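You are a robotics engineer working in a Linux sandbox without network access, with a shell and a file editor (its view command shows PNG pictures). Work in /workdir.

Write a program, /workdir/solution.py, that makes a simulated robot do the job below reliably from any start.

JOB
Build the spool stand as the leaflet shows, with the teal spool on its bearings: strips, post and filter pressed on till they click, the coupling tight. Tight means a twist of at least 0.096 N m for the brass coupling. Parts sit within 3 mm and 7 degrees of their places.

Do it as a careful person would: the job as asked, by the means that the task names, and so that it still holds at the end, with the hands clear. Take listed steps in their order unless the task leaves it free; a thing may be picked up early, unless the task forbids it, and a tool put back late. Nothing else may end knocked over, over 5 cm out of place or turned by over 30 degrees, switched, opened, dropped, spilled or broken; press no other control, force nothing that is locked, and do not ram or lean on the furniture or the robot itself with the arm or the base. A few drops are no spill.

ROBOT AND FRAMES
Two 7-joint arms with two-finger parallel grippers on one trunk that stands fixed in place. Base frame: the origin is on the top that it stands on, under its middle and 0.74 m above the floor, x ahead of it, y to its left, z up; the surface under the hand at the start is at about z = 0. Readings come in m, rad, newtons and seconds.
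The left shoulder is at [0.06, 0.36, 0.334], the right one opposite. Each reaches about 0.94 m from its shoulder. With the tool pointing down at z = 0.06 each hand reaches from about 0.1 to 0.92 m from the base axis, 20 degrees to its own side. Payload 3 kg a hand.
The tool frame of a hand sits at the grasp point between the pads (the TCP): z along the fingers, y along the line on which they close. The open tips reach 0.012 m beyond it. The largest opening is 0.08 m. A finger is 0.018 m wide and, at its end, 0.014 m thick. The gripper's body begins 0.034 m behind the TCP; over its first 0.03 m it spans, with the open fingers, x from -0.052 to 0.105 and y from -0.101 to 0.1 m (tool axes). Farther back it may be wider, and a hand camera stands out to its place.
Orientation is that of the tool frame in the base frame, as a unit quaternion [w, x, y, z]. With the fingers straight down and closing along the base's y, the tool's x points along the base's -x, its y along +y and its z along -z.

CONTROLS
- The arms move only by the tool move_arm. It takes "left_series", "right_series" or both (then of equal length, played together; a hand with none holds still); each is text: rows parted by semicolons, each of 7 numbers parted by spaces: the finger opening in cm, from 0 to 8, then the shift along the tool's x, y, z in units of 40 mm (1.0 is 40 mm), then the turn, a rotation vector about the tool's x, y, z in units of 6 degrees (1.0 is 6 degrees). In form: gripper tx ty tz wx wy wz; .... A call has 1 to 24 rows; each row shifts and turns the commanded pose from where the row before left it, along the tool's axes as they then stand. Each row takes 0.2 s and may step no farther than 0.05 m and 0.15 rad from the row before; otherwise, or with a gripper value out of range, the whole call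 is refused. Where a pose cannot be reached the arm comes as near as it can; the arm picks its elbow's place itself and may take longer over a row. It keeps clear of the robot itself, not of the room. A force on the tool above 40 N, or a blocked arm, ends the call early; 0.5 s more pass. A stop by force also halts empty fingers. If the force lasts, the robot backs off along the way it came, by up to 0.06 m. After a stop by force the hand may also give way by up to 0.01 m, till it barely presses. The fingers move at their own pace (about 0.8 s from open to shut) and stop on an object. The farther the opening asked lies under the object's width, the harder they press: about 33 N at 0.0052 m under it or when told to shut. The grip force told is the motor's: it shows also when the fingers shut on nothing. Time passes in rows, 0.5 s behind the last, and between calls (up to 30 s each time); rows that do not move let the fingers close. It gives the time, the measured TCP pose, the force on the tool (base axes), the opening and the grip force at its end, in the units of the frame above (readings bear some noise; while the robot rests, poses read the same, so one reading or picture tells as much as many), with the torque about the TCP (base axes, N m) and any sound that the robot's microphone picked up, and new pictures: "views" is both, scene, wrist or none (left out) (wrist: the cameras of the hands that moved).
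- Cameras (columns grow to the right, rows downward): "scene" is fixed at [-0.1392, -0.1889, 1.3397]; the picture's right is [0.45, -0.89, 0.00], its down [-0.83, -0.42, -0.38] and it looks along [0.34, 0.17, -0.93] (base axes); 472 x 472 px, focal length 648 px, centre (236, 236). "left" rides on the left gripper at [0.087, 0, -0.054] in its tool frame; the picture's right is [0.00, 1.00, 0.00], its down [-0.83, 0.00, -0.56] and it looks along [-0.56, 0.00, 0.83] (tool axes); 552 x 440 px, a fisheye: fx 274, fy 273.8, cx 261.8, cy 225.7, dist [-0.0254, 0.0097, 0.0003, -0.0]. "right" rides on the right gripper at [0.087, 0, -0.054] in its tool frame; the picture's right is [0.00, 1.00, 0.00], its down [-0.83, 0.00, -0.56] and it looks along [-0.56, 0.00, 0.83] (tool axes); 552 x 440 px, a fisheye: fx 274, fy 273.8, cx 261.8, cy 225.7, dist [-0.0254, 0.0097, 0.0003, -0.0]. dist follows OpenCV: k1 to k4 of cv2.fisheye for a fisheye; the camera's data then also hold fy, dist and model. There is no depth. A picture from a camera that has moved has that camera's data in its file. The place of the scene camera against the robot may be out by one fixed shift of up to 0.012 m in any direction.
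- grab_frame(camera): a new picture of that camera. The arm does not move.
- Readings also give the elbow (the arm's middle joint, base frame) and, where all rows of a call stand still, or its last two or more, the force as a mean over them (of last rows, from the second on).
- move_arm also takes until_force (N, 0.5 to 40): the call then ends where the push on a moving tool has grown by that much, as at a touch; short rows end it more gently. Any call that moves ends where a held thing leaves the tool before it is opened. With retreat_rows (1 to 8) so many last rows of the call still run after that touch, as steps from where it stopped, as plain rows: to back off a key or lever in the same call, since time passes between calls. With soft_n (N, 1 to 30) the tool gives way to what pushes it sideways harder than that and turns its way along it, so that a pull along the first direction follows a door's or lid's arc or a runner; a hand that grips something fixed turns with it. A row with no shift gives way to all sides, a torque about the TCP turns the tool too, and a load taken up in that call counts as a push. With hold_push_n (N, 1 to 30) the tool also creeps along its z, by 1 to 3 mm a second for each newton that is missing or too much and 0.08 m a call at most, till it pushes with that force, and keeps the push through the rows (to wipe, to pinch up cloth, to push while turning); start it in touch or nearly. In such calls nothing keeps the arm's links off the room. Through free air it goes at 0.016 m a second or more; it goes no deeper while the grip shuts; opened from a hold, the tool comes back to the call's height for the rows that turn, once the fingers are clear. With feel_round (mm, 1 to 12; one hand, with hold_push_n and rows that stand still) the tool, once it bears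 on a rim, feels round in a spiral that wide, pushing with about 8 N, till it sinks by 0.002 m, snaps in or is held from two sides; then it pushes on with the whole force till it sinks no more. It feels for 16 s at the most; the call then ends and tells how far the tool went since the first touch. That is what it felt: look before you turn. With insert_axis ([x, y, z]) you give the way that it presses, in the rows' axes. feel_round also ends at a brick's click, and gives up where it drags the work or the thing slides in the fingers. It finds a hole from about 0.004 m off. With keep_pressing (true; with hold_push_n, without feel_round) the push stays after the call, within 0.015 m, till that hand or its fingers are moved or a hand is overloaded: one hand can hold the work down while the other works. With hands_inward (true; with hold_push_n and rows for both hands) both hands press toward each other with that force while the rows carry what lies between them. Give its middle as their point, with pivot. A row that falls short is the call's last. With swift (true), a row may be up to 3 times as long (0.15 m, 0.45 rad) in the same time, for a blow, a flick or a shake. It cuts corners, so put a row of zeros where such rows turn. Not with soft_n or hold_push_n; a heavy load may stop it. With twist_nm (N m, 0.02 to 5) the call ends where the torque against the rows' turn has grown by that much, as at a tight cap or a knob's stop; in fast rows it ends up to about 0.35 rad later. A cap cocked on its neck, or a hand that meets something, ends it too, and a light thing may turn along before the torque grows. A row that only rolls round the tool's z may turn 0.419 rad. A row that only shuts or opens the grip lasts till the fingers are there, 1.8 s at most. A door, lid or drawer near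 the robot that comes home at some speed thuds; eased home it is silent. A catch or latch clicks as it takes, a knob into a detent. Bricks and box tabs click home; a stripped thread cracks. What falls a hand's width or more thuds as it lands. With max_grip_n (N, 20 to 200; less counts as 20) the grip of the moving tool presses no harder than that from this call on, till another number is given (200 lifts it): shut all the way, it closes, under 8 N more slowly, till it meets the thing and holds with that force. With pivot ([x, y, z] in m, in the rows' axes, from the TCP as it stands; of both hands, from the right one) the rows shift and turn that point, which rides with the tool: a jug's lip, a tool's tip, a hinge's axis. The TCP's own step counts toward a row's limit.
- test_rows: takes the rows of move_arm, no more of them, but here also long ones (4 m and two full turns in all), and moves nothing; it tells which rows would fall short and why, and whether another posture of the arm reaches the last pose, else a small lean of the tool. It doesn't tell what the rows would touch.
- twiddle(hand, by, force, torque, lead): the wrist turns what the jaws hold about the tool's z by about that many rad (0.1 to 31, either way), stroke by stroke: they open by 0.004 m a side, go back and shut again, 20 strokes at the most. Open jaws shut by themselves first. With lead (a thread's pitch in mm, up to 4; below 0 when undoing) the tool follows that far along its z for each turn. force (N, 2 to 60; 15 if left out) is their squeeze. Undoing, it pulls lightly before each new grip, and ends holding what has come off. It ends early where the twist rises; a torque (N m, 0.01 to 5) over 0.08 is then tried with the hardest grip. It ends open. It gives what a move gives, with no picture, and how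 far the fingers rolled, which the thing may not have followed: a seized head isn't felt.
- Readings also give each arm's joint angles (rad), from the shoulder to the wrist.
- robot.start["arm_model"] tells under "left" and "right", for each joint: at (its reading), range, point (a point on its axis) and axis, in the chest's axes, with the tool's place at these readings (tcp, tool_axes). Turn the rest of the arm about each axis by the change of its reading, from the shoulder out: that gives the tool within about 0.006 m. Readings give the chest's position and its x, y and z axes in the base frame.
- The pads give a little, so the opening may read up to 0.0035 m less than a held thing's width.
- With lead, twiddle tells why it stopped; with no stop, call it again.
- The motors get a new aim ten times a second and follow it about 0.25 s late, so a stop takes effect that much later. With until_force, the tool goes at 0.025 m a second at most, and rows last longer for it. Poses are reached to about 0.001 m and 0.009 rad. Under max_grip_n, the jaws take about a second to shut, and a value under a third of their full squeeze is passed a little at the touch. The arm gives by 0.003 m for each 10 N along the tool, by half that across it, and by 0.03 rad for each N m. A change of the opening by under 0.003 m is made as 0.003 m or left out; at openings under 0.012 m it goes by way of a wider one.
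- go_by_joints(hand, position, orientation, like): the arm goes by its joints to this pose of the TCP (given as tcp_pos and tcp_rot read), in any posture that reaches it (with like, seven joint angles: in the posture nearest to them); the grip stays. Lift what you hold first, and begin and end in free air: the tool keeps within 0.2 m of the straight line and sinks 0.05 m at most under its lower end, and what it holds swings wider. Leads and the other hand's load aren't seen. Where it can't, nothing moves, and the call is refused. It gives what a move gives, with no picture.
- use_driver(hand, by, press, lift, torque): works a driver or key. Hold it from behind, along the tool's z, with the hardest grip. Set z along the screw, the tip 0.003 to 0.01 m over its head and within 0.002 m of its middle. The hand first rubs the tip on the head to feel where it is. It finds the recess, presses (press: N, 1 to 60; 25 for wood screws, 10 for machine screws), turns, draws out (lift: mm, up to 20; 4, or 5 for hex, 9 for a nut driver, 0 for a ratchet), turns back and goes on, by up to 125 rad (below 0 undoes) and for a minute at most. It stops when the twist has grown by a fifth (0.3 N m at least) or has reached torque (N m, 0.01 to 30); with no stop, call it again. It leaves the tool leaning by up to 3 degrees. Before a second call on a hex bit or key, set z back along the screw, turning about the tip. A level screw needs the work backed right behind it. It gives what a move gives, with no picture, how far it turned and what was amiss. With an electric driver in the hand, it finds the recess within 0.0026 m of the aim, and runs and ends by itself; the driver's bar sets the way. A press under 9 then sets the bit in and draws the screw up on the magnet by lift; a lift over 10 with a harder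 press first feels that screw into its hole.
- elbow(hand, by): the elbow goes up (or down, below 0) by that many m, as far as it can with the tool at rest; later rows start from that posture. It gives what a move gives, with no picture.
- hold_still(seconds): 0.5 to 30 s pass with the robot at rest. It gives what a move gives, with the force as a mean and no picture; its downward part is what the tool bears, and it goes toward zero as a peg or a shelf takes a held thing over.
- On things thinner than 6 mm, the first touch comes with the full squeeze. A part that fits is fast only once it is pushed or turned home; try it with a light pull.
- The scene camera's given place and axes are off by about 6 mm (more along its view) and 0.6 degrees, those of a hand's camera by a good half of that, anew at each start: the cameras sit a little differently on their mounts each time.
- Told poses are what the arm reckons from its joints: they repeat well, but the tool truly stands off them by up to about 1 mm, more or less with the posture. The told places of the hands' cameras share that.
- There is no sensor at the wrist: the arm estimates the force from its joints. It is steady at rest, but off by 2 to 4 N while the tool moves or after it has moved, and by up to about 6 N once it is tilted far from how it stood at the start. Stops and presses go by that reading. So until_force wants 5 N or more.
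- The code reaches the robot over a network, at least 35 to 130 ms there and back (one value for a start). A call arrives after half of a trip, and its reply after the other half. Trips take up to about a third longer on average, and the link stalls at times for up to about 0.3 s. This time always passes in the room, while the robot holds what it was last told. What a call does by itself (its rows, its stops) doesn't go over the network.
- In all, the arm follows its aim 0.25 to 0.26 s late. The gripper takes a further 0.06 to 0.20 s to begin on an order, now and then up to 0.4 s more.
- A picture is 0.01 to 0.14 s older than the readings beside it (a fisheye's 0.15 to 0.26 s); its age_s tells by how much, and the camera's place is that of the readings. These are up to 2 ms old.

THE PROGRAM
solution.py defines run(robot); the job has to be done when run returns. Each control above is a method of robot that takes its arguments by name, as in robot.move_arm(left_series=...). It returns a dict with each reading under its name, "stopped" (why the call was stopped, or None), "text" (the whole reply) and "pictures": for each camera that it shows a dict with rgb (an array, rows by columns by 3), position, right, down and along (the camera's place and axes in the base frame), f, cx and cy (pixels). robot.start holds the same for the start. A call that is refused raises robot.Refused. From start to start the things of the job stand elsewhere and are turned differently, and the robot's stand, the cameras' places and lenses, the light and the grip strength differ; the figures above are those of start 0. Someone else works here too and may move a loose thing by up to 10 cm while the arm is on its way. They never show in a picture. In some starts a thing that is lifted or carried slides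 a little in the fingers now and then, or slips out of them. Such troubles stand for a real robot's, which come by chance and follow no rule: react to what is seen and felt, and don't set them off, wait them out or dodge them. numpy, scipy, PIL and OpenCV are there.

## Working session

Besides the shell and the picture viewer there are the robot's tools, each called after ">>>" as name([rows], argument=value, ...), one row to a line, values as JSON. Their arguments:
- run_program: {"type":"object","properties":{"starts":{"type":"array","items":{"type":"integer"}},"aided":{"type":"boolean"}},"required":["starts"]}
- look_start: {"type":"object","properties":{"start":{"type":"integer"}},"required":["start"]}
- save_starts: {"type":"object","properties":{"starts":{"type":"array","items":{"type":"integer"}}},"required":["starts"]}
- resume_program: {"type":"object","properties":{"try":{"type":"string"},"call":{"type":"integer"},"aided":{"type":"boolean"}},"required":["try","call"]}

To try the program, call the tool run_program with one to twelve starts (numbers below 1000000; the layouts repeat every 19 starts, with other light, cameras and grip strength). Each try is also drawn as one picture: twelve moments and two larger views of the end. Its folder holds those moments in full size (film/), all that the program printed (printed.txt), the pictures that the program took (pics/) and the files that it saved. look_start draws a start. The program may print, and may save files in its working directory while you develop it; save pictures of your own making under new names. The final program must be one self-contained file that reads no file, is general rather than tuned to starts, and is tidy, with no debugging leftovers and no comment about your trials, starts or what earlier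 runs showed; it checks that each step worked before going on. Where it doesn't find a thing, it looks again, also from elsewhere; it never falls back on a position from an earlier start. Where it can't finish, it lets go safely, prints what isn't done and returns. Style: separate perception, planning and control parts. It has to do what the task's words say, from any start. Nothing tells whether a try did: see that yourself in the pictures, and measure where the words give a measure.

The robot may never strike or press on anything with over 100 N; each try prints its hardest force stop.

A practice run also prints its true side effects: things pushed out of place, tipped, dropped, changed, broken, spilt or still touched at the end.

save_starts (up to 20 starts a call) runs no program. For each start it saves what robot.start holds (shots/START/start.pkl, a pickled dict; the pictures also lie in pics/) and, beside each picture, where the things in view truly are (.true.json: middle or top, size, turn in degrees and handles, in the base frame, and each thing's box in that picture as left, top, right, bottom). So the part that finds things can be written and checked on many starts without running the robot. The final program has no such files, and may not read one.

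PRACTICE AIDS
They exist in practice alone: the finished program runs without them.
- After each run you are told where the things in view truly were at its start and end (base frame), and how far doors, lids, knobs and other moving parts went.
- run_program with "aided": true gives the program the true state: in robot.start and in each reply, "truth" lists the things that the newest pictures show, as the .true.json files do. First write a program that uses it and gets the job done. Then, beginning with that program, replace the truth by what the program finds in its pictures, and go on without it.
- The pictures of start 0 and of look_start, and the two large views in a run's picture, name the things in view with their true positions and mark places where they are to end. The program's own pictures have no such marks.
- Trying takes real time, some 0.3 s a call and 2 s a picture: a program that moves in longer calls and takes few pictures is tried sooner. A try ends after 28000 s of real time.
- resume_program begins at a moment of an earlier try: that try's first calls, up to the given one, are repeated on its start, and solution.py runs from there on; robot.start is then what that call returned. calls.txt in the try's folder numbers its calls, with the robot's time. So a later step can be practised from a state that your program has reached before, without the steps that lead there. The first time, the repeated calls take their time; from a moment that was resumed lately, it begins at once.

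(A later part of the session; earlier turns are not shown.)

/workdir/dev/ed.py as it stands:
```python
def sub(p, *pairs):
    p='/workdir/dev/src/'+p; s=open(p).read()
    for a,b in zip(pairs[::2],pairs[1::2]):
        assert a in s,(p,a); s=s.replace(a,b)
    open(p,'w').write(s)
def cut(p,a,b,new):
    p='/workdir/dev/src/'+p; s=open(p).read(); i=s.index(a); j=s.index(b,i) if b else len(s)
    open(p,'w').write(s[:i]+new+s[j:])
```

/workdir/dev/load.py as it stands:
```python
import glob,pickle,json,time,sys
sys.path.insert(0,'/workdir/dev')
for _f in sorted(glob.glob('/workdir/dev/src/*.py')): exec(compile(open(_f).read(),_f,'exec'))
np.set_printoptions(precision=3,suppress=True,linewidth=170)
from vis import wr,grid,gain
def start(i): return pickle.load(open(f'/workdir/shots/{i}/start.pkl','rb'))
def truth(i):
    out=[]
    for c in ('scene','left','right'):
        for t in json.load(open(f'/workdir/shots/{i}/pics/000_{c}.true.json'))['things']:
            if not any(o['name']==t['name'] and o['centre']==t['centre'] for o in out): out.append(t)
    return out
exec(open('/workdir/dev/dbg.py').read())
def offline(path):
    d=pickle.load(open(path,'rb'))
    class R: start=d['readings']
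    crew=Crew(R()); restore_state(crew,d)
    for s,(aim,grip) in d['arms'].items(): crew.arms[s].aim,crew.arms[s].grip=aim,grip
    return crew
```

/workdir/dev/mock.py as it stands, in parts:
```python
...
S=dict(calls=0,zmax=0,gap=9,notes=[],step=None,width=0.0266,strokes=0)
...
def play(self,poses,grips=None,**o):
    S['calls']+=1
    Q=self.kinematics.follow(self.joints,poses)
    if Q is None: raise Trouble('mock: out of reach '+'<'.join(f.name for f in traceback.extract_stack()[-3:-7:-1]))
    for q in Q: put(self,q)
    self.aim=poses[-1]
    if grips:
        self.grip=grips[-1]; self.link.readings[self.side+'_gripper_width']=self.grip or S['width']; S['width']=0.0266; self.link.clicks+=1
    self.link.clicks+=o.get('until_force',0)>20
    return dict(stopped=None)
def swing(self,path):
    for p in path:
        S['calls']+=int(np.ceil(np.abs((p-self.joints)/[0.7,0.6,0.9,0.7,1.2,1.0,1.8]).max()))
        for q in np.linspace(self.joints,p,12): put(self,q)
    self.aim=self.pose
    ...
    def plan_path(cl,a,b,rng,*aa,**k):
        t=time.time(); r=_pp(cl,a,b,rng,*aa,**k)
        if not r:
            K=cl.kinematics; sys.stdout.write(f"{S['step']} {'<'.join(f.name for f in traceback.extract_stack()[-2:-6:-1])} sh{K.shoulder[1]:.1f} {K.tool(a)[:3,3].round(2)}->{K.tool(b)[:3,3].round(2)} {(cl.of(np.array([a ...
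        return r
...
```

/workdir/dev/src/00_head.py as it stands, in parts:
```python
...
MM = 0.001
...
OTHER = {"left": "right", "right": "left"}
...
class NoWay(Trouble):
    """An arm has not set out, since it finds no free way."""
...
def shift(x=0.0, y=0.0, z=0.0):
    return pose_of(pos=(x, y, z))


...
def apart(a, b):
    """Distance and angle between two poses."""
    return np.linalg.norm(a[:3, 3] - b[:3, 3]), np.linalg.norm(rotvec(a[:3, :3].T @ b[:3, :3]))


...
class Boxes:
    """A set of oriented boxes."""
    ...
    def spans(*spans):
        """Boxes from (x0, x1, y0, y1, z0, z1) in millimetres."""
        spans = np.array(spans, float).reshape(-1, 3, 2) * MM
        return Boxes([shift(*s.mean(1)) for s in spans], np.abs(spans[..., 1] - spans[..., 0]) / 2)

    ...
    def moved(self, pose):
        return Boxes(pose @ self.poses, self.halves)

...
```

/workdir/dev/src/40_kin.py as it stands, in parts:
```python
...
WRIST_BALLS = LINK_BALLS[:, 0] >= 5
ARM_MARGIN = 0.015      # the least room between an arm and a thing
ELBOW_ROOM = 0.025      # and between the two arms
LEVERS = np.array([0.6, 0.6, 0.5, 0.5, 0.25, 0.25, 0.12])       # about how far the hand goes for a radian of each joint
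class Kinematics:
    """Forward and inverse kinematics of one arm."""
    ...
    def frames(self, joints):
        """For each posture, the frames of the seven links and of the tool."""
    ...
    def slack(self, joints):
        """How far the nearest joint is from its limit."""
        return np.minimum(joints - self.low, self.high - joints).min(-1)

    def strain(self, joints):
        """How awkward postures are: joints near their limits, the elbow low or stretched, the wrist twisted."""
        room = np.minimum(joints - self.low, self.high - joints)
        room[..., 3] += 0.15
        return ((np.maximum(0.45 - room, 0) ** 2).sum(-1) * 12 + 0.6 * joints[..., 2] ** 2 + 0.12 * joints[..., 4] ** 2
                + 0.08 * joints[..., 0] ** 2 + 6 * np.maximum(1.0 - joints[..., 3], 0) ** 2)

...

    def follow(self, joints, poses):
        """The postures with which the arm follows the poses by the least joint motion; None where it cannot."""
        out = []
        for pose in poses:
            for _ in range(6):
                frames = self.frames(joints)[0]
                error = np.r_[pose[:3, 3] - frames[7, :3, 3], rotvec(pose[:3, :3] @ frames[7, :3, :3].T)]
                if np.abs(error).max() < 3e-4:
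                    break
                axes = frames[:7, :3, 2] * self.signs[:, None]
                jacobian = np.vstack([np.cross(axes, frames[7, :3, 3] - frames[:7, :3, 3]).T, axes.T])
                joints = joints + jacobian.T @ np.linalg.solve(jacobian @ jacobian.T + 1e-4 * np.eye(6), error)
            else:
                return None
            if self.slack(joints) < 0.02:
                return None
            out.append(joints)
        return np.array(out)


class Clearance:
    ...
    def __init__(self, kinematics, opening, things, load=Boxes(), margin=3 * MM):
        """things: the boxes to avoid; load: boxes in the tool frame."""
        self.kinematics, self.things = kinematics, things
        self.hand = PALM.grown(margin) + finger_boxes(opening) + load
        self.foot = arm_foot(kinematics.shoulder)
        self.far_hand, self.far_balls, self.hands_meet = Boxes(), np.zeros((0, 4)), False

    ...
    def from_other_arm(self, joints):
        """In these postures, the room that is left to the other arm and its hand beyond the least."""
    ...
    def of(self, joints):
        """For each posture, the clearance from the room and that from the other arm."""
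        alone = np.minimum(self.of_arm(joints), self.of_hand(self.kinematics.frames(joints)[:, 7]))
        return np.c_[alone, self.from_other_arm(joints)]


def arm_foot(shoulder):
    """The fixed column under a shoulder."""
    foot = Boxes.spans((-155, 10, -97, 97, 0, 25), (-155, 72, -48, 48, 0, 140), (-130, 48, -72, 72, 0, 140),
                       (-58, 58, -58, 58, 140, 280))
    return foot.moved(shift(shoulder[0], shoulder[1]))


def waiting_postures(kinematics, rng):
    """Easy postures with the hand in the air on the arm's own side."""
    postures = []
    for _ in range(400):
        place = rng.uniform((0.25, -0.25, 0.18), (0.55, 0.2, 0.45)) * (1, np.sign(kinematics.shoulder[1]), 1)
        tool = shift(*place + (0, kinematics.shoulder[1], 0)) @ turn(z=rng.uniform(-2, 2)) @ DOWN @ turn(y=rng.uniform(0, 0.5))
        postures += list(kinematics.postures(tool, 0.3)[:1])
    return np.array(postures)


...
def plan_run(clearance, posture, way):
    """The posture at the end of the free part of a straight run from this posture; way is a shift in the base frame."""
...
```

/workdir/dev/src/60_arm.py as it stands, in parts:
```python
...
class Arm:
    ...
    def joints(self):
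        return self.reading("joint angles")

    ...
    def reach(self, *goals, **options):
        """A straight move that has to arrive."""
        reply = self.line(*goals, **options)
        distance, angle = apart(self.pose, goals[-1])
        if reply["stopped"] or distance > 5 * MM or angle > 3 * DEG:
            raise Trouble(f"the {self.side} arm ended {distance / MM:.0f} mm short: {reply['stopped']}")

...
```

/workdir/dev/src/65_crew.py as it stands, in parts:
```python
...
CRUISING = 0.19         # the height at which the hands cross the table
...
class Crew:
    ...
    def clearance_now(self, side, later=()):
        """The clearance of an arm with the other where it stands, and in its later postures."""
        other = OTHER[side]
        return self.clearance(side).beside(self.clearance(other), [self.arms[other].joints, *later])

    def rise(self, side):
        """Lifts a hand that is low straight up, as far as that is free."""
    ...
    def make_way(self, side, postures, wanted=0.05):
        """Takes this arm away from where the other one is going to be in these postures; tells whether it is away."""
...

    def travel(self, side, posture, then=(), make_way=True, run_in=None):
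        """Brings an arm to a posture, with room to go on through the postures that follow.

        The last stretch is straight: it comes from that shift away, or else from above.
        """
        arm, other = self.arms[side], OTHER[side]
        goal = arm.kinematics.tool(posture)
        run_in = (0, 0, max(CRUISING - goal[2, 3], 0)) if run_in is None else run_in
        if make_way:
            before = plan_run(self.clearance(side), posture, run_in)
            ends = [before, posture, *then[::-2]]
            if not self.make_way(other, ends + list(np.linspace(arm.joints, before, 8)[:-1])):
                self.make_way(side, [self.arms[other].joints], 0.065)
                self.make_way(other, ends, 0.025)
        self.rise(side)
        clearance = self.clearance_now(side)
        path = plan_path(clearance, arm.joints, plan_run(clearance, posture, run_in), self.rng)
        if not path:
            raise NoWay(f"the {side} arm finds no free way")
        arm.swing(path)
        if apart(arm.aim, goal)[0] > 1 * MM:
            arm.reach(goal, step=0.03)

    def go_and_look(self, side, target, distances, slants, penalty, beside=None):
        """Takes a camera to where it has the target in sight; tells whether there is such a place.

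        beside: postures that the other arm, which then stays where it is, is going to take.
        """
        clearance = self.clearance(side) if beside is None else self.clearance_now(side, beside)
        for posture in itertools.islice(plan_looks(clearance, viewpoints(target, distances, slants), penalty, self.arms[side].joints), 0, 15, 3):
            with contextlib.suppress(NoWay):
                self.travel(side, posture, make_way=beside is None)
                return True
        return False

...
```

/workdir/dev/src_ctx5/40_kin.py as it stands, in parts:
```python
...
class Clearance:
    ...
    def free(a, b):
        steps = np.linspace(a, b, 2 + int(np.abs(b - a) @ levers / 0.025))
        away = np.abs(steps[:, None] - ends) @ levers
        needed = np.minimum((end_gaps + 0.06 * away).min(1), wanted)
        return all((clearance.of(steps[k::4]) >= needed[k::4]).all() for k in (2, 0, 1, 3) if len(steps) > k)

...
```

```bash
cd /workdir; sed -i 's/def plan_path(cl,a,b,rng,\*\*k):/def plan_path(cl,a,b,rng,*aa,**k):/; s/r=_pp(cl,a,b,rng,\*\*k)/r=_pp(cl,a,b,rng,*aa,**k)/' dev/mock.py; cat dev/par.sh; V=1 dev/par.sh dev/mock.py 12 2
```

```text
#!/bin/bash
# par.sh script args.. : runs the script on the args in two halves
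export OMP_NUM_THREADS=1 OPENBLAS_NUM_THREADS=1; s=$1; shift
printf '%s\n' "$@" | xargs -P2 -n1 python3 $s 2>&1
('frame', -1) travel<come_down<pick_up<take sh-0.4 [ 0.48 -0.17  0.27]->[0.07 0.13 0.09] [[40.0, 70.0], [10.0, -67.0]] dq[ 0.1  1.3  1.2 -0.4 -1.2  0.6 -3.6] 1s
('bearing', -1, -1) make_way<travel<come_down<pick_up sh-0.4 [0.24 0.03 0.12]->[ 0.54 -0.42  0.28] [[30.0, 11.0], [40.0, 70.0]] dq[-1.  -0.4 -0.3  0.1  0.2 -0.2  1.3] 0s
('bearing', -1, -1) make_way<travel<come_down<pick_up sh-0.4 [0.24 0.03 0.12]->[ 0.5  -0.49  0.28] [[30.0, 11.0], [40.0, 70.0]] dq[-1.2 -0.5 -0.3  0.2  0.2 -0.2  1.1] 0s
('bearing', -1, -1) make_way<travel<come_down<pick_up sh-0.4 [0.24 0.03 0.12]->[ 0.41 -0.49  0.38] [[30.0, 11.0], [40.0, 70.0]] dq[-1.2 -0.9 -0.3  0.3  0.1 -0.   1.1] 0s
('bearing', -1, -1) make_way<travel<come_down<pick_up sh-0.4 [0.24 0.03 0.12]->[ 0.51 -0.49  0.4 ] [[30.0, 11.0], [40.0, 70.0]] dq[-1.1 -0.6 -0.3 -0.   0.1  0.   1.5] 0s
('bearing', -1, -1) make_way<travel<come_down<pick_up sh-0.4 [0.24 0.03 0.12]->[ 0.46 -0.55  0.43] [[30.0, 11.0], [40.0, 70.0]] dq[-1.2 -0.7 -0.3  0.   0.1  0.1  1.3] 0s
('strip', 1) make_way<travel<come_down<pick_up sh-0.4 [0.33 0.02 0.12]->[ 0.5  -0.49  0.28] [[40.0, 11.0], [40.0, 70.0]] dq[-0.9 -0.6 -0.4  0.3  0.4 -0.3  1.2] 0s
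('strip', 1) make_way<travel<come_down<pick_up sh-0.4 [0.33 0.02 0.12]->[ 0.54 -0.42  0.28] [[40.0, 11.0], [40.0, 70.0]] dq[-0.7 -0.5 -0.5  0.2  0.4 -0.3  1.4] 0s
('strip', 1) make_way<travel<come_down<pick_up sh-0.4 [0.33 0.02 0.12]->[ 0.41 -0.49  0.38] [[40.0, 11.0], [40.0, 70.0]] dq[-0.8 -1.  -0.5  0.4  0.3 -0.1  1.1] 0s
('strip', 1) make_way<travel<come_down<pick_up sh-0.4 [0.33 0.02 0.12]->[ 0.46 -0.55  0.43] [[40.0, 11.0], [40.0, 70.0]] dq[-0.9 -0.8 -0.5  0.1  0.2  0.   1.3] 0s
('strip', 1) make_way<travel<come_down<pick_up sh-0.4 [0.33 0.02 0.12]->[ 0.51 -0.49  0.4 ] [[40.0, 11.0], [40.0, 70.0]] dq[-0.8 -0.7 -0.5  0.1  0.2 -0.   1.5] 0s
('strip', -1) make_way<travel<come_down<pick_up sh-0.4 [ 0.24 -0.04  0.12]->[ 0.43 -0.51  0.19] [[22.0, 63.0], [40.0, 70.0]] dq[-0.  -0.  -1.4 -0.1  0.5  0.4 -0.2] 0s
('strip', -1) make_way<travel<come_down<pick_up sh-0.4 [ 0.24 -0.04  0.12]->[ 0.47 -0.5   0.29] [[22.0, 63.0], [40.0, 70.0]] dq[-0.1 -0.1 -1.3 -0.3  0.7  0.6 -0.4] 0s
('strip', -1) make_way<travel<come_down<pick_up sh-0.4 [ 0.24 -0.04  0.12]->[ 0.46 -0.5   0.29] [[22.0, 63.0], [40.0, 70.0]] dq[-0.  -0.2 -1.3 -0.2  0.6  0.5 -0.6] 0s
('strip', -1) make_way<travel<come_down<pick_up sh-0.4 [ 0.24 -0.04  0.12]->[ 0.45 -0.29  0.23] [[22.0, 63.0], [40.0, 70.0]] dq[ 0.3 -0.1 -1.2 -0.1  0.9  0.4 -0.5] 0s
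('strip', -1) make_way<travel<come_down<pick_up sh-0.4 [ 0.24 -0.04  0.12]->[ 0.55 -0.38  0.24] [[22.0, 63.0], [40.0, 70.0]] dq[ 0.1  0.1 -1.2 -0.5  1.   0.6 -0.1] 0s
('coupling',) make_way<travel<bring<do_step sh-0.4 [0.31 0.02 0.34]->[ 0.49 -0.41  0.25] [[4.0, 23.0], [40.0, 70.0]] dq[-0.8  0.2 -0.5 -0.   0.9  0.  -0.5] 0s
('coupling',) make_way<travel<bring<do_step sh-0.4 [0.31 0.02 0.34]->[ 0.38 -0.23  0.32] [[4.0, 23.0], [40.0, 70.0]] dq[-0.5 -0.2 -0.4  0.1  1.1  0.4 -0.7] 0s
('coupling',) make_way<travel<bring<do_step sh-0.4 [0.31 0.02 0.34]->[ 0.44 -0.36  0.34] [[4.0, 23.0], [40.0, 70.0]] dq[-0.8 -0.1 -0.5 -0.   1.1  0.3 -0.2] 0s
('coupling',) make_way<travel<bring<do_step sh-0.4 [0.31 0.02 0.34]->[ 0.53 -0.46  0.39] [[4.0, 23.0], [40.0, 70.0]] dq[-0.9  0.2 -0.5 -0.4  0.9  0.4 -0.2] 0s
('coupling',) make_way<travel<bring<do_step sh-0.4 [0.31 0.02 0.34]->[ 0.41 -0.4   0.4 ] [[4.0, 23.0], [40.0, 70.0]] dq[-0.8 -0.2 -0.5 -0.1  0.9  0.5 -0.6] 0s
('coupling',) travel<bring_helper<fit_coupling<do_step sh-0.4 [ 0.41 -0.23  0.37]->[ 0.21 -0.04  0.08] [[40.0, 52.0], [1.0, 37.0]] dq[ 0.3  0.7  0.6  0.2 -1.5 -0.6 -2.1] 1s
('coupling',) travel<bring_helper<fit_coupling<do_step sh-0.4 [ 0.49 -0.33  0.22]->[ 0.21 -0.04  0.08] [[40.0, 70.0], [1.0, 37.0]] dq[ 0.4  0.1  0.8  0.4 -1.6 -0.6 -0.9] 1s
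('coupling',) travel<bring_helper<fit_coupling<do_step sh-0.4 [ 0.49 -0.33  0.22]->[ 0.21 -0.04  0.08] [[40.0, 70.0], [1.0, 37.0]] dq[ 0.4  0.1  0.8  0.4 -1.6 -0.6 -0.9] 1s
('coupling',) travel<bring_helper<fit_coupling<do_step sh-0.4 [ 0.49 -0.33  0.22]->[ 0.21 -0.04  0.08] [[40.0, 70.0], [1.0, 37.0]] dq[ 0.4  0.1  0.8  0.4 -1.6 -0.6 -0.9] 1s
('coupling',) travel<bring_helper<fit_coupling<do_step sh-0.4 [ 0.48 -0.31  0.36]->[ 0.21 -0.04  0.08] [[40.0, 70.0], [1.0, 37.0]] dq[ 0.4  0.4  0.6  0.5 -1.4 -0.8 -0.4] 1s
('coupling',) travel<bring_helper<fit_coupling<do_step sh-0.4 [ 0.46 -0.25  0.27]->[ 0.21 -0.04  0.08] [[40.0, 70.0], [1.0, 37.0]] dq[ 0.4  0.2  0.6  0.4 -1.7 -0.7 -1.1] 1s
12 done 9 calls 822 zmax 0.59 gap -65@('frame', -1) 50s ('frame', -1) Trouble: the right arm finds no free way. nowatch fr nowatch be nowatch be ('coupling',) Trouble: the right arm finds no free way. ('coupling',) Trouble: the right arm finds no free way. ('coupling',) Trouble: the right arm finds no free way. ('coupling',) Trouble: the right arm finds no free way. ('coupling',) Trouble: the right arm finds no free way. ('coupling',) Trouble: the right arm finds no free way. ('coupling',) GIVEUP there have been too many troubles
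('frame', 1) travel<go_and_look<watch<watch sh-0.4 [ 0.54 -0.42  0.28]->[ 0.23 -0.12  0.12] [[40.0, 70.0], [18.0, 35.0]] dq[ 1.2  0.1  0.3  0.5  2.1 -1.   0.6] 1s
('bearing', 1, 1) travel<go_and_look<watch<watch sh-0.4 [ 0.5  -0.49  0.28]->[ 0.24 -0.01  0.16] [[40.0, 70.0], [15.0, 37.0]] dq[ 1.3  0.1  0.1  0.3 -0.5 -0.4  3.8] 1s
('bearing', -1, 1) make_way<travel<bring<do_step sh0.4 [0.3  0.02 0.3 ]->[0.48 0.38 0.33] [[9.0, 35.0], [39.0, 70.0]] dq[-0.7  0.1 -0.3 -0.2  0.5  0.4  1.1] 0s
('bearing', -1, 1) make_way<travel<bring<do_step sh0.4 [0.3  0.02 0.3 ]->[0.43 0.4  0.43] [[9.0, 35.0], [40.0, 70.0]] dq[-0.8 -0.1 -0.2 -0.3  0.6  0.7  1.2] 0s
('bearing', -1, 1) make_way<travel<bring<do_step sh0.4 [0.3  0.02 0.3 ]->[0.54 0.32 0.44] [[9.0, 35.0], [40.0, 70.0]] dq[-0.7  0.2 -0.3 -0.7  1.   0.7  1. ] 0s
('bearing', -1, 1) make_way<travel<bring<do_step sh0.4 [0.3  0.02 0.3 ]->[0.42 0.33 0.42] [[9.0, 35.0], [37.0, 70.0]] dq[-0.7 -0.1 -0.2 -0.4  0.7  0.8  1.4] 0s
('bearing', -1, 1) make_way<travel<bring<do_step sh0.4 [0.3  0.02 0.3 ]->[0.42 0.38 0.41] [[9.0, 35.0], [40.0, 70.0]] dq[-0.8 -0.1 -0.2 -0.3  0.8  0.8  1.4] 0s
('filter',) travel<come_down<pick_up<take sh-0.4 [0.27 0.02 0.19]->[0.39 0.32 0.19] [[40.0, 70.0], [17.0, 66.0]] dq[ 0.   0.9  0.1 -1.3  0.7  0.5  2.8] 1s
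('filter',) travel<come_down<pick_up<take sh-0.4 [ 0.53 -0.47  0.28]->[0.39 0.32 0.19] [[40.0, 70.0], [17.0, 62.0]] dq[ 1.1  0.8  0.2 -0.9 -0.1 -0.1  2.6] 1s
('filter',) travel<come_down<pick_up<take sh-0.4 [ 0.53 -0.47  0.28]->[0.39 0.32 0.19] [[40.0, 70.0], [29.0, 39.0]] dq[ 1.1  0.9  0.3 -1.   0.1 -0.   2.4] 1s
('filter',) travel<come_down<pick_up<take sh-0.4 [ 0.53 -0.47  0.28]->[0.39 0.32 0.19] [[40.0, 70.0], [29.0, 57.0]] dq[ 1.1  0.9  0.3 -1.   0.1 -0.   2.4] 1s
('filter',) travel<come_down<pick_up<take sh-0.4 [ 0.53 -0.47  0.28]->[0.39 0.32 0.19] [[40.0, 70.0], [29.0, 35.0]] dq[ 1.1  0.9  0.3 -1.   0.1 -0.   2.4] 1s
2 done 10 calls 853 zmax 0.46 gap 47@('bearing', -1, -1) 51s nowatch fr ('frame', -1) Trouble: mock: out of reach leave<pick_up<take<fetch. nowatch fr nowatch be nowatch be ('strip', 1) Trouble: mock: out of reach reach<travel<come_down<pick_up. ('strip', -1) Trouble: mock: out of reach reach<travel<come_down<pick_up. ('filter',) Trouble: the right arm finds no free way. ('filter',) Trouble: the right arm finds no free way. ('filter',) Trouble: the right arm finds no free way. ('filter',) Trouble: the right arm finds no free way. ('filter',) Trouble: mock: out of reach reach<come_down<pick_up<take. ('filter',) Trouble: the right arm finds no free way. ('filter',) GIVEUP there have been too many troubles
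```

```bash
cd /workdir; cat dev/ed.py; cat dev/load.py | head -60; cat dev/harness.py
```

```text
def sub(p, *pairs):
    p='/workdir/dev/src/'+p; s=open(p).read()
    for a,b in zip(pairs[::2],pairs[1::2]):
        assert a in s,(p,a); s=s.replace(a,b)
    open(p,'w').write(s)
def cut(p,a,b,new):
    p='/workdir/dev/src/'+p; s=open(p).read(); i=s.index(a); j=s.index(b,i) if b else len(s)
    open(p,'w').write(s[:i]+new+s[j:])
import glob,pickle,json,time,sys
sys.path.insert(0,'/workdir/dev')
for _f in sorted(glob.glob('/workdir/dev/src/*.py')): exec(compile(open(_f).read(),_f,'exec'))
np.set_printoptions(precision=3,suppress=True,linewidth=170)
from vis import wr,grid,gain
def start(i): return pickle.load(open(f'/workdir/shots/{i}/start.pkl','rb'))
def truth(i):
    out=[]
    for c in ('scene','left','right'):
        for t in json.load(open(f'/workdir/shots/{i}/pics/000_{c}.true.json'))['things']:
            if not any(o['name']==t['name'] and o['centre']==t['centre'] for o in out): out.append(t)
    return out
exec(open('/workdir/dev/dbg.py').read())
def offline(path):
    d=pickle.load(open(path,'rb'))
    class R: start=d['readings']
    crew=Crew(R()); restore_state(crew,d)
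    for s,(aim,grip) in d['arms'].items(): crew.arms[s].aim,crew.arms[s].grip=aim,grip
    return crew
# ---- dev harness ----
import pickle, time, os, traceback
np.set_printoptions(precision=3, suppress=True, linewidth=170)
_log = None
CALLS = [0]
def log(*a):
    global _log
    if _log is None: _log = open('log.txt', 'w')
    print(f"[{CALLS[0]}]", *a, file=_log, flush=True)
exec(open('/workdir/dev/dbg.py').read())
_call = Link.call
def _logged(self, name, **kw):
    try:
        r = _call(self, name, **kw)
    except Trouble as t:
        log('REFUSED', name, t, {k: np.round(v, 3) if isinstance(v, list) else v for k, v in kw.items()}, [np.round(self.readings[s + '_joint angles'], 2) for s in SIDES]); raise
    CALLS[0] += 1
    if name not in ('grab_frame', 'hold_still'):
        sd = kw.get('hand') or ('left' if 'left_series' in kw else 'right')
        extra = [l for l in r['text'].split('\n') if l and not l.startswith(('left_', 'right_', 'clock', 'chest', 'truth', 'head', 'stopped')) and 'joints allow' not in l]
        opts = {k: v for k, v in kw.items() if k not in ('left_series', 'right_series', 'position', 'orientation', 'like', 'hand')}
        miss = np.abs(np.array(r[sd + '_joint angles']) - kw['like']).max() if 'like' in kw else 0
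        log(f"  t={r['clock']:.1f}", name[:4], sd[0], np.round(np.array(r[sd + '_tcp_pos']) / MM, 1), 'F', np.round(r[sd + '_wrist_force'], 1), f"w{r[sd + '_gripper_width'] / MM:.1f} g{r[sd + '_grasp_force']:.0f}", opts or '', f"miss{miss:.2f}" if miss > 0.1 else '', r['stopped'] or '', *extra)
    return r
Link.call = _logged
_look = Crew.look
def _looked(self, *sides, **kw):
    V = _look(self, *sides, **kw)
    for v in V:
        v.tag = f"{CALLS[0]:04d}_{v.side}"
    return V
Crew.look = _looked
_View = View.__init__
def _vinit(self, picture, *a):
    _View(self, picture, *a); self.picture = picture
View.__init__ = _vinit
def dump_views(name, V, crew):
    pickle.dump(dict(S=[dict(pic=v.picture, side=v.side, tools={s: t.prior for s, t in v.tools.items()}, openings=v.openings) for v in V], state=state_of(crew)), open(name + '.pkl', 'wb'))
def save_im(name, im): cv2.imwrite(name + '.png', np.ascontiguousarray(im[..., ::-1]))
def state_of(crew):
    c = crew.cell
    return dict(le=c.left_edge, fe=c.far_edge, fx=(c.fixtures.poses, c.fixtures.halves), calls=CALLS[0], fitted={k: c.parts.index(p) for k, p in c.fitted.items()}, stands=(c.stands.poses, c.stands.halves), hints=c.hints, done=c.done, troubles=crew.troubles, ways={s: a.way_out for s, a in crew.arms.items()},
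                origins=[p.origin and (p.origin[0].side, all_grasps(p).index(p.origin[0].grasp), p.origin[1]) for p in c.parts],
                priors=[p.place.prior for p in c.parts], grasps=[p.grasp and all_grasps(p).index(p.grasp) for p in c.parts], rng=pickle.dumps(crew.rng),
                parts=[(p.kind.name, c.parts.index(p.carrier) if isinstance(p.carrier, Body) else p.carrier, p.place.pose, p.place.spread) for p in c.parts],
                lenses={s: (l.pose, l.spread) for s, l in crew.lenses.items()}, arms={s: (a.aim, a.grip) for s, a in crew.arms.items()},
                readings={k: v for k, v in crew.link.readings.items() if k not in ('pictures', 'truth')})
def checkpoint(crew, name):
    pickle.dump(state_of(crew), open(f'ck_{name}.pkl', 'wb')); log('CHECKPOINT', name)
def restored(robot, path):
    d = pickle.load(open(path, 'rb'))
    robot_start = dict(d['readings']); robot_start.update(robot.start)
    class R:
        start = robot_start
        def __getattr__(self, k): return getattr(robot, k)
    crew = Crew(R()); restore_state(crew, d); CALLS[0] = d['calls']
    for s, (aim, grip) in d['arms'].items(): crew.arms[s].aim, crew.arms[s].grip = aim, grip
    return crew
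def guarded(body):
    def run(robot):
        box = {}
        try:
            body(robot, box)
        except Exception as e:
            log(traceback.format_exc()); print('failed:', e)
            if 'crew' in box: checkpoint(box['crew'], 'fail')
    return run
_fit = fit
SAVE_FITS = [True]
def fit(views, bodies, others=(), reaches=(9, 5, 2.5, 2)):
    edges = _fit(views, bodies, others, reaches)
    import inspect
    who = [f.function for f in inspect.stack()[1:4]]
    if SAVE_FITS[0] and 'find' not in who and 'find_leaflet' not in who and 0 < len(views) <= 4 and 'revise' not in who and all(hasattr(v, 'tag') for v in views):
        os.makedirs('fits', exist_ok=True)
        for v in views:
            try: save_im('fits/' + v.tag, draw(v, edges, 560))
            except Exception as e: log('draw', e)
        pickle.dump(dict(S=[dict(pic=v.picture, side=v.side, tools={s: t.prior for s, t in v.tools.items()}, openings=v.openings) for v in views], state=state_of(CREW[0])), open('fits/' + views[-1].tag + '.pkl', 'wb'))
        for b in bodies: log('   fit', getattr(getattr(b, 'kind', None), 'name', '?'), f"{agreement(edges, b):.2f}", f"n{sum(len(e.index) for e in edges if e.body is b)}", off(b.place))
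        if len(views) > 1: log('   tools', *[s[0] + off(t) for s, t in views[-1].tools.items() if t.spread.max() > 1e-6])
    return edges
CREW = [None]
_Crew = Crew.__init__
def _cinit(self, robot):
    _Crew(self, robot); CREW[0] = self
Crew.__init__ = _cinit

NAMES = dict(base='stand base', frame='side frame', bearing='ball bearing', strip='cover strip', post='guide post', coupling='brass coupling', filter='dust filter', spool='teal')
_sight = Crew.sight
def _sighted(self, sides, parts, trusted):
    V = _sight(self, sides, parts, trusted); T = self.link.readings.get('truth'); out = []
    for p in parts if T else ():
        m = p.middle(V[0].tools); c = [np.array(t['centre']) for t in T if NAMES[p.name] in t['name']]
        if c: out.append(f"{p.name}{np.round((m - min(c, key=lambda x: np.linalg.norm(x - m))) / MM, 1)}")
    if out: log('   err', *out)
    return V
Crew.sight = _sighted
def traced(name):
    f = globals()[name]
    def g(*a, **k):
        log('>>', name, *[getattr(x, 'step', None) or getattr(x, 'name', None) or (x if isinstance(x, (tuple, str)) else '') or (f"{x.side} tilt{x.grasp.tilt} c{x.cost:.1f}" if isinstance(x, Pick) else f"tilt{x.tilt} {np.round(x.pose[:3, 3] / MM)}" if isinstance(x, Grasp) else '') for x in a[1:]])
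        if name in ('do_step', 'place_base', 'back_off') or name == 'hand_over' and 0: checkpoint(CREW[0], f'{CALLS[0]:04d}')
        try: return f(*a, **k)
        except Trouble as t:
            if not getattr(t, 'told', 0): t.told = 1; log('TROUBLE', t, '@', '<'.join(f'{x.name}:{x.lineno}' for x in traceback.extract_tb(t.__traceback__)[::-1] if x.name not in ('g', '_logged', '_sighted')))
            raise
    globals()[name] = g
for _n in 'do_step place_base back_off review pick_up lay slide hand_over put_back take_stock look_at'.split(): traced(_n)
_bring = Job.bring
def _brought(self):
    checkpoint(self.crew, f'{CALLS[0]:04d}'); log('>> bring', self.seat.step, self.arm.side, f'tilt{self.fitting.hold.tilt} c{self.fitting.cost:.1f}'); _bring(self)
Job.bring = _brought
_lose = Cell.lose
def _lost(self, part, near): log('LOSE', part.name, np.round(near, 3)); _lose(self, part, near)
Cell.lose = _lost
_enter = Cell.enter
def _entered(self, kind, pose): log('enter', kind.name, pp(pose)); return _enter(self, kind, pose)
Cell.enter = _entered
_run = run
def run(robot):
    import glob
    global Crew, take_stock
    t0 = time.time()
    if robot.start['clock'] > 0:
        me = os.getcwd().rsplit('_start', 1)[1]
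        for f in sorted(glob.glob(f'/workdir/runs/*_start{me}/ck_[0-9]*.pkl'), reverse=True):
            r = pickle.load(open(f, 'rb'))['readings']
            if abs(r['clock'] - robot.start['clock']) < 0.3 and np.abs(np.subtract(r['left_tcp_pos'], robot.start['left_tcp_pos'])).max() < 2e-3: break
        else: return print('no checkpoint', robot.start['clock'])
        crew = restored(robot, f); log('from', f); crew.was_troubled = crew.troubles and 'back_off' in open(os.path.dirname(f) + '/log.txt').read().split('CHECKPOINT ' + f[-8:-4])[0][-200:]
        Crew = lambda robot: crew
        def take_stock(crew):
            if crew.was_troubled or any(a.way_out for a in crew.arms.values()): persist(crew, recover)
    try: _run(robot)
    except Exception as e:
        log(traceback.format_exc()); print('crashed:', repr(e))
    checkpoint(CREW[0], f'{CALLS[0]:04d}'); log('END', len(CREW[0].cell.done), f'{time.time() - t0:.0f}s'); print('done', len(CREW[0].cell.done), 'calls', CALLS[0])
```

```bash
cd /workdir; cat > /tmp/e1.py <<'EOF'
exec(open('/workdir/dev/ed.py').read())
cut('40_kin.py','def plan_path(',None,'''def plan_escape(clearance, posture, rng, wanted):
    """This posture and, if it is in close quarters, small steps from it each of which gains room."""
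    def room(postures):
        gaps = np.minimum(clearance.of(postures), wanted)
        return gaps.min(1) + 0.05 * gaps.sum(1)

    way, heading = [posture], 0
    while len(way) < 16 and clearance.of(way[-1]).min() < wanted:
        steps = heading + rng.normal(size=(60, 7)) * 0.005 / LEVERS
        steps = way[-1] + steps * (0.03 / (np.abs(steps) @ LEVERS))[:, None]
        rooms = np.where(clearance.kinematics.slack(steps) > 0.05, room(steps), -np.inf)
        if rooms.max() < room(way[-1]) + 0.2 * MM:
            break
        way.append(steps[np.argmax(rooms)])
        heading = (way[-1] - way[-2]) / 2
    return way


def plan_path(clearance, start, goal, rng, attempts=800, wanted=0.025):
    """Postures between which straight joint moves lead from start to goal, without the start; None if none are found.

    Two trees grow from the ends till they meet. Near an end that is in close quarters, less room is asked for.
    """
    def stride(a, b):
        """The farthest posture on the way from a to b up to which that is free."""
        way = np.linspace(a, b, 2 + int(np.abs(b - a) @ LEVERS / 0.025))
        for first in range(1, len(way), 8):
            steps = way[first:first + 8]
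            needed = np.minimum((end_gaps + 0.04 * (np.abs(steps[:, None] - ends) @ LEVERS)[..., None]).min(1), wanted)
            blocked = (clearance.of(steps) < needed).any(1)
            if blocked.any():
                return way[first + np.argmax(blocked) - 1]
        return b

    def grow(branches, aim):
        nearest = branches[np.argmin(np.abs([branch[-1] - aim for branch in branches]) @ LEVERS)]
        reached = stride(nearest[-1], aim)
        branches += [nearest + [reached]] * bool((reached != nearest[-1]).any())
        return nearest + [reached]

    def shortened(path):
        out = path[:1]
        while len(path) > 1:
            path = path[next(i for i in range(len(path) - 1, 0, -1) if i == 1 or stride(path[0], path[i]) is path[i]):]
            out.append(path[0])
        return out

    kinematics = clearance.kinematics
    trees, paths = [[plan_escape(clearance, end, rng, wanted + 0.01)] for end in (start, goal)], []
    ends = np.array(trees[0][0] + trees[1][0])
    end_gaps = np.minimum(clearance.of(ends), wanted) - 2 * MM
    if stride(start, goal) is goal:
        return [goal]
    for attempt in range(attempts):
        spread = rng.uniform(0.1, 0.4 + attempt / 800)
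        aim = start + rng.random() * (goal - start) + (rng.normal(size=7) - (0, 0.4, 0, 0.2, 0, 0, 0)) * spread
        aim = np.clip(aim, kinematics.low + 0.12, kinematics.high - 0.12)
        tool = kinematics.tool(aim)
        if tool[2, 2] > 0 or tool[0, 3] < 0.1 or not 0.1 < tool[2, 3] < 0.6:
            continue
        one = grow(trees[attempt % 2], aim)
        two = grow(trees[1 - attempt % 2], one[-1])
        if two[-1] is one[-1]:
            paths.append(shortened((one + two[-2::-1])[::-1 if attempt % 2 else 1]))
        if len(paths) == 4:
            break
    return min(paths, key=lambda path: np.linalg.norm(np.diff(path, axis=0) * LEVERS, axis=1).sum() + 0.1 * len(path))[1:] if paths else None


def along(path, spacing=0.12):
    """Postures all along a path."""
    return [q for a, b in zip(path, path[1:]) for q in np.linspace(a, b, 2 + int(np.abs(b - a) @ LEVERS / spacing))[1:]]
''')
cut('65_crew.py','    def travel(','    def go_and_look(','''    def clear_the_way(self, side, goal, then):
        """Has the other arm make way for this one to go to the goal and on; if they hem each other in, this one gives way first."""
        arm, other = self.arms[side], self.arms[OTHER[side]]
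        for wanted in (0.05, 0.03, 0.012):
            path = plan_path(self.clearance(side), arm.joints, goal, self.rng)
            if not path:
                break
            if self.make_way(other.side, [*along([arm.joints, *path]), *then], wanted):
                return
            self.make_way(side, [other.joints], 0.065)
        raise NoWay(f"no way can be cleared for the {side} arm")

    def travel(self, side, posture, then=(), make_way=True, run_in=None):
        """Brings an arm to a posture, with room to go on through the postures that follow.

        The last stretch is straight: it comes from that shift away, or else from above.
        """
        arm = self.arms[side]
        goal = arm.kinematics.tool(posture)
        run_in = (0, 0, max(CRUISING - goal[2, 3], 0)) if run_in is None else run_in
        self.rise(side)
        if make_way:
            self.clear_the_way(side, plan_run(self.clearance(side), posture, run_in), [posture, *then[::-2]])
        clearance = self.clearance_now(side)
        path = plan_path(clearance, arm.joints, plan_run(clearance, posture, run_in), self.rng)
        if not path or clearance.from_other_arm(posture)[0] < -8 * MM:
            raise NoWay(f"the {side} arm finds no free way")
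        arm.swing(path)
        if apart(arm.aim, goal)[0] > 1 * MM:
            arm.reach(goal, step=0.03)

''')
EOF
python3 /tmp/e1.py
python3 - <<'EOF'
s=open('/workdir/dev/mock.py').read()
s=s.replace("""    if Q is None: raise""","""    if Q is None and os.environ.get('V'):
        q=self.joints
        for k,p in enumerate(poses):
            n=self.kinematics.follow(q,[p])
            if n is None: sys.stdout.write(f"OOR {S['step']} {self.side} {k}/{len(poses)} q0 {self.joints.round(2)} q {q.round(2)} slack {self.kinematics.slack(q):.2f} {p[:3,3].round(3)}\\n"); break
            q=n[0]
    if Q is None: raise""")
s=s.replace("sys.stdout.write(f\"{S['step']} {'<'","('make_way' not in [f.name for f in traceback.extract_stack()]) and sys.stdout.write(f\"{S['step']} {'<'")
open('/workdir/dev/mock.py','w').write(s)
EOF
V=1 dev/par.sh dev/mock.py 12 2
```

```text
12 done 1 calls 120 zmax 0.44 gap 50@('frame', -1) 17s ('frame', -1) Trouble: no way can be cleared for the right arm. ('frame', -1) Trouble: no way can be cleared for the right arm. ('frame', -1) Trouble: no way can be cleared for the right arm. ('frame', -1) Trouble: no way can be cleared for the right arm. ('frame', -1) Trouble: no way can be cleared for the right arm. ('frame', -1) Trouble: no way can be cleared for the right arm. ('frame', -1) GIVEUP there have been too many troubles
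('frame', 1) travel<go_and_look<watch<watch sh-0.4 [ 0.5  -0.49  0.28]->[ 0.23 -0.12  0.12] [[40.0, 70.0], [18.0, 35.0]] dq[ 1.4  0.2  0.2  0.4  2.1 -1.   0.8] 2s
OOR ('frame', -1) left 1/2 q0 [ 1.39  0.28 -0.42  2.76  2.46  0.03 -1.89] q [ 1.3   0.17 -0.32  2.79  2.37 -0.06 -1.81] slack 0.25 [0.271 0.197 0.088]
('bearing', 1, 1) travel<go_and_look<watch<watch sh-0.4 [ 0.5  -0.49  0.28]->[ 0.24 -0.01  0.16] [[40.0, 70.0], [15.0, 37.0]] dq[ 1.3  0.1  0.1  0.3 -0.5 -0.4  3.8] 2s
OOR ('strip', 1) left 0/3 q0 [-1.68  0.18  1.99  2.75  0.22  0.37 -1.38] q [-1.68  0.18  1.99  2.75  0.22  0.37 -1.38] slack 0.29 [0.444 0.205 0.129]
2 done 12 calls 906 zmax 0.53 gap 30@('post',) 50s nowatch fr ('frame', -1) Trouble: mock: out of reach leave<pick_up<take<fetch. nowatch be nowatch be ('strip', 1) Trouble: mock: out of reach reach<travel<come_down<pick_up.
```

```bash
cd /workdir; cat > /tmp/t.py <<'EOF'
exec(open('/workdir/dev/load.py').read())
K=Kinematics('left',start(2))
def sv(q):
    f=K.frames(q)[0]; ax=f[:7,:3,2]*K.signs[:,None]
    J=np.vstack([np.cross(ax,f[7,:3,3]-f[:7,:3,3]).T,ax.T]); return np.linalg.svd(J)[1][-1]
for q in ([1.39,.28,-.42,2.76,2.46,.03,-1.89],[1.3,.17,-.32,2.79,2.37,-.06,-1.81],[-1.68,.18,1.99,2.75,.22,.37,-1.38],[0,0,0,2.34,0,.81,0]): print(sv(np.array(q)),K.strain(np.array(q,float)))
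print(K.low,K.high)
import glob,re
v=[]
for f in glob.glob('/workdir/runs/0[45]*/ck_*.pkl'):
    r=pickle.load(open(f,'rb'))['readings']; v.append(sv(np.array(r['left_joint angles'])))
print(np.percentile(v,[0,5,25,50,75]))
EOF
python3 /tmp/t.py
```

```text
0.08151155591309098 1.0202776699999996
0.0405900338104973 0.9045415628
0.044631911904044815 2.6097287627999997
0.21966480188316687 0.0
[-2.862 -1.728 -2.862  0.105 -2.862 -0.576 -3.648] [2.862 1.728 2.862 3.037 2.862 3.124 2.077]
[0.055 0.097 0.167 0.206 0.211]
```

```bash
cd /workdir; cat > /tmp/e1.py <<'EOF'
exec(open('/workdir/dev/ed.py').read())
sub('40_kin.py','''                if np.abs(error).max() < 3e-4:
                    break
                axes = frames[:7, :3, 2] * self.signs[:, None]
                jacobian = np.vstack([np.cross(axes, frames[7, :3, 3] - frames[:7, :3, 3]).T, axes.T])
''','''                axes = frames[:7, :3, 2] * self.signs[:, None]
                jacobian = np.vstack([np.cross(axes, frames[7, :3, 3] - frames[:7, :3, 3]).T, axes.T])
                if np.abs(error).max() < 3e-4:
                    break
''','''            if self.slack(joints) < 0.02:''','''            if self.slack(joints) < 0.02 or np.linalg.svd(jacobian, compute_uv=False)[-1] < agility:''',
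'''    def follow(self, joints, poses):
        """The postures with which the arm follows the poses by the least joint motion; None where it cannot."""''',
'''    def follow(self, joints, poses, agility=0.065):
        """The postures with which the arm follows the poses by the least joint motion; None at a limit or near a singularity."""''',
'''        self.kinematics, self.things = kinematics, things
''','''        self.kinematics, self.things = kinematics, things + (ARM_FOOT + UPPER_ARM).moved(shift(*kinematics.shoulder[:2] * (1, -1)))
''','''arm_foot(kinematics.shoulder)''','''ARM_FOOT.moved(shift(*kinematics.shoulder[:2]))''',
'''ARM_MARGIN = 0.015 ''','''
# The fixed column under a shoulder, and the room above it that the upper arm needs even when it makes way.
ARM_FOOT = Boxes.spans((-155, 10, -97, 97, 0, 25), (-155, 72, -48, 48, 0, 140), (-130, 48, -72, 72, 0, 140), (-58, 58, -58, 58, 140, 280))
UPPER_ARM = Boxes.spans((-100, 100, -110, 110, 260, 420), (-70, 70, -70, 70, 420, 700))

ARM_MARGIN = 0.015 ''')
cut('40_kin.py','def arm_foot(','def waiting_postures(','')
EOF
python3 /tmp/e1.py; sed -i 's/follow(self.joints,poses)/follow(self.joints,poses,0.03)/; s/follow(q,\[p\])/follow(q,[p],0.03)/' dev/mock.py
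V=1 dev/par.sh dev/mock.py 12 2 0 1 3 4 5 6 | cut -c1-420
```

```text
('frame', 1) travel<go_and_look<watch<watch sh-0.4 [ 0.5  -0.17  0.39]->[ 0.23 -0.12  0.12] [[40.0, 70.0], [18.0, 35.0]] dq[ 0.6  0.2  0.3  0.7  2.2 -1.4  0.1] 1s
('bearing', 1, 1) travel<go_and_look<watch<watch sh-0.4 [ 0.5  -0.49  0.28]->[ 0.24 -0.01  0.16] [[40.0, 70.0], [15.0, 37.0]] dq[ 1.3  0.1  0.1  0.3 -0.5 -0.4  3.8] 1s
2 done 12 calls 866 zmax 0.59 gap 38@('strip', 1) 44s nowatch fr nowatch be nowatch be
('bearing', 1, -1) travel<hand_over<fetch<do_step sh0.4 [0.54 0.32 0.44]->[ 0.29 -0.01  0.3 ] [[40.0, 70.0], [0.0, 19.0]] dq[ 0.8 -0.2  0.3  0.7 -1.8 -0.7 -1. ] 1s
('coupling',) travel<bring_helper<fit_coupling<do_step sh-0.4 [ 0.53 -0.5   0.42]->[ 0.21 -0.04  0.08] [[40.0, 70.0], [1.0, 37.0]] dq[ 0.8  0.3  0.7  0.7 -1.4 -0.7  0.4] 2s
('coupling',) travel<bring_helper<fit_coupling<do_step sh-0.4 [ 0.48 -0.26  0.38]->[ 0.21 -0.04  0.08] [[40.0, 70.0], [1.0, 37.0]] dq[ 0.3  0.5  0.6  0.5 -1.4 -0.7 -0.2] 2s
('coupling',) travel<bring_helper<fit_coupling<do_step sh-0.4 [ 0.42 -0.25  0.41]->[ 0.21 -0.04  0.08] [[40.0, 69.0], [1.0, 37.0]] dq[ 0.3  0.4  0.6  0.6 -1.4 -1.2 -0.5] 2s
('coupling',) travel<bring_helper<fit_coupling<do_step sh-0.4 [ 0.48 -0.26  0.38]->[ 0.21 -0.04  0.08] [[40.0, 70.0], [1.0, 37.0]] dq[ 0.3  0.5  0.6  0.5 -1.4 -0.7 -0.2] 2s
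('coupling',) travel<bring_helper<fit_coupling<do_step sh-0.4 [ 0.47 -0.33  0.28]->[ 0.21 -0.04  0.08] [[40.0, 70.0], [1.0, 37.0]] dq[ 0.3  0.4  0.7  0.2 -0.9 -0.5  0.5] 2s
('coupling',) travel<bring_helper<fit_coupling<do_step sh-0.4 [ 0.43 -0.24  0.31]->[ 0.21 -0.04  0.08] [[40.0, 70.0], [1.0, 37.0]] dq[ 0.2  0.5  0.6  0.2 -1.4 -0.5  0.4] 2s
12 done 9 calls 865 zmax 0.55 gap 36@('strip', 1) 52s nowatch be ('bearing', 1, -1) Trouble: the left arm finds no free way. nowatch be ('coupling',) Trouble: the right arm finds no free way. ('coupling',) Trouble: the right arm finds no free way. ('coupling',) Trouble: the right arm finds no free way. ('coupling',) Trouble: the right arm finds no free way. ('coupling',) Trouble: the right arm finds no free way. ('co
0 done 3 calls 239 zmax 0.52 gap 51@('bearing', 1, 1) 14s nowatch fr nowatch be ('bearing', 1, -1) Trouble: there is no way to the bearing's place. ('bearing', 1, -1) Trouble: there is no way to the bearing's place. ('bearing', 1, -1) Trouble: there is no way to the bearing's place. ('bearing', 1, -1) Trouble: there is no way to the bearing's place. ('bearing', 1, -1) Trouble: there is no way to the bearing's place. 
('frame', 1) travel<hand_over<fetch<do_step sh0.4 [0.54 0.32 0.44]->[ 0.29 -0.05  0.33] [[40.0, 70.0], [10.0, 31.0]] dq[ 1.  -0.1  0.1  0.5 -1.1 -0.5 -1.1] 1s
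('bearing', -1, -1) travel<go_and_look<watch<watch sh0.4 [0.43 0.34 0.4 ]->[0.23 0.16 0.13] [[36.0, 70.0], [39.0, 46.0]] dq[ 1.2  0.4 -0.   0.5  2.3 -1.6 -2.6] 1s
1 done 12 calls 938 zmax 0.58 gap 34@('strip', -1) 62s ('frame', 1) Trouble: the left arm finds no free way. nowatch fr nowatch be ('bearing', -1, 1) Trouble: no way can be cleared for the left arm. nowatch be nowatch be nowatch po
('strip', 1) travel<bring_helper<fit_strip<do_step sh-0.4 [ 0.5  -0.19  0.27]->[0.28 0.02 0.07] [[40.0, 70.0], [17.0, 7.0]] dq[ 0.6  0.4  0.2  0.1 -1.5 -0.1  1. ] 1s
3 done 12 calls 993 zmax 0.47 gap 41@('bearing', -1, 1) 63s nowatch be ('strip', 1) Trouble: the right arm finds no free way. nowatch fi nowatch sp
OOR ('bearing', 1, 1) left 0/2 q0 [ 0.68  0.01 -0.36  2.86 -2.08 -0.28  1.03] q [ 0.68  0.01 -0.36  2.86 -2.08 -0.28  1.03] slack 0.18 [0.258 0.164 0.116]
4 done 8 calls 689 zmax 0.58 gap 27@('strip', -1) 48s ('bearing', 1, 1) Trouble: mock: out of reach hand_over<fetch<do_step<do_step. ('post',) Trouble: no way can be cleared for the right arm. ('post',) Trouble: no way can be cleared for the right arm. ('post',) Trouble: no way can be cleared for the right arm. ('post',) Trouble: no way can be cleared for the right arm. ('post',) Trouble: no way can be cleared for th
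5 done 12 calls 969 zmax 0.48 gap 51@('spool',) 46s nowatch fr
('coupling',) travel<bring_helper<fit_coupling<do_step sh-0.4 [ 0.49 -0.41  0.25]->[0.24 0.04 0.13] [[40.0, 70.0], [22.0, 55.0]] dq[ 1.   0.3  0.4  0.  -1.  -0.2 -1.9] 1s
('coupling',) travel<bring_helper<fit_coupling<do_step sh-0.4 [ 0.54 -0.35  0.33]->[0.24 0.04 0.13] [[40.0, 70.0], [22.0, 55.0]] dq[ 0.6  0.2  0.5  0.4 -0.7 -0.6  0. ] 1s
('coupling',) travel<bring_helper<fit_coupling<do_step sh-0.4 [ 0.48 -0.26  0.38]->[0.24 0.04 0.13] [[40.0, 69.0], [22.0, 55.0]] dq[ 0.7  0.4  0.3  0.3 -1.  -0.6 -0.5] 1s
('coupling',) travel<bring_helper<fit_coupling<do_step sh-0.4 [ 0.48 -0.26  0.38]->[0.24 0.04 0.13] [[40.0, 69.0], [22.0, 55.0]] dq[ 0.7  0.4  0.3  0.3 -1.  -0.6 -0.5] 1s
('coupling',) travel<bring_helper<fit_coupling<do_step sh-0.4 [ 0.55 -0.22  0.39]->[0.24 0.04 0.13] [[40.0, 70.0], [22.0, 55.0]] dq[ 0.6  0.2  0.4  0.5 -1.  -0.6 -1.6] 1s
('coupling',) travel<bring_helper<fit_coupling<do_step sh-0.4 [ 0.49 -0.33  0.22]->[0.24 0.04 0.13] [[40.0, 70.0], [22.0, 55.0]] dq[ 0.8  0.1  0.5  0.2 -1.2 -0.5 -1.2] 1s
6 done 9 calls 842 zmax 0.51 gap 31@('strip', -1) 48s nowatch be ('post',) Trouble: no way can be cleared for the right arm. ('coupling',) Trouble: the right arm finds no free way. ('coupling',) Trouble: the right arm finds no free way. ('coupling',) Trouble: the right arm finds no free way. ('coupling',) Trouble: the right arm finds no free way. ('coupling',) Trouble: the right arm finds no free way. ('coupling',) T
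```

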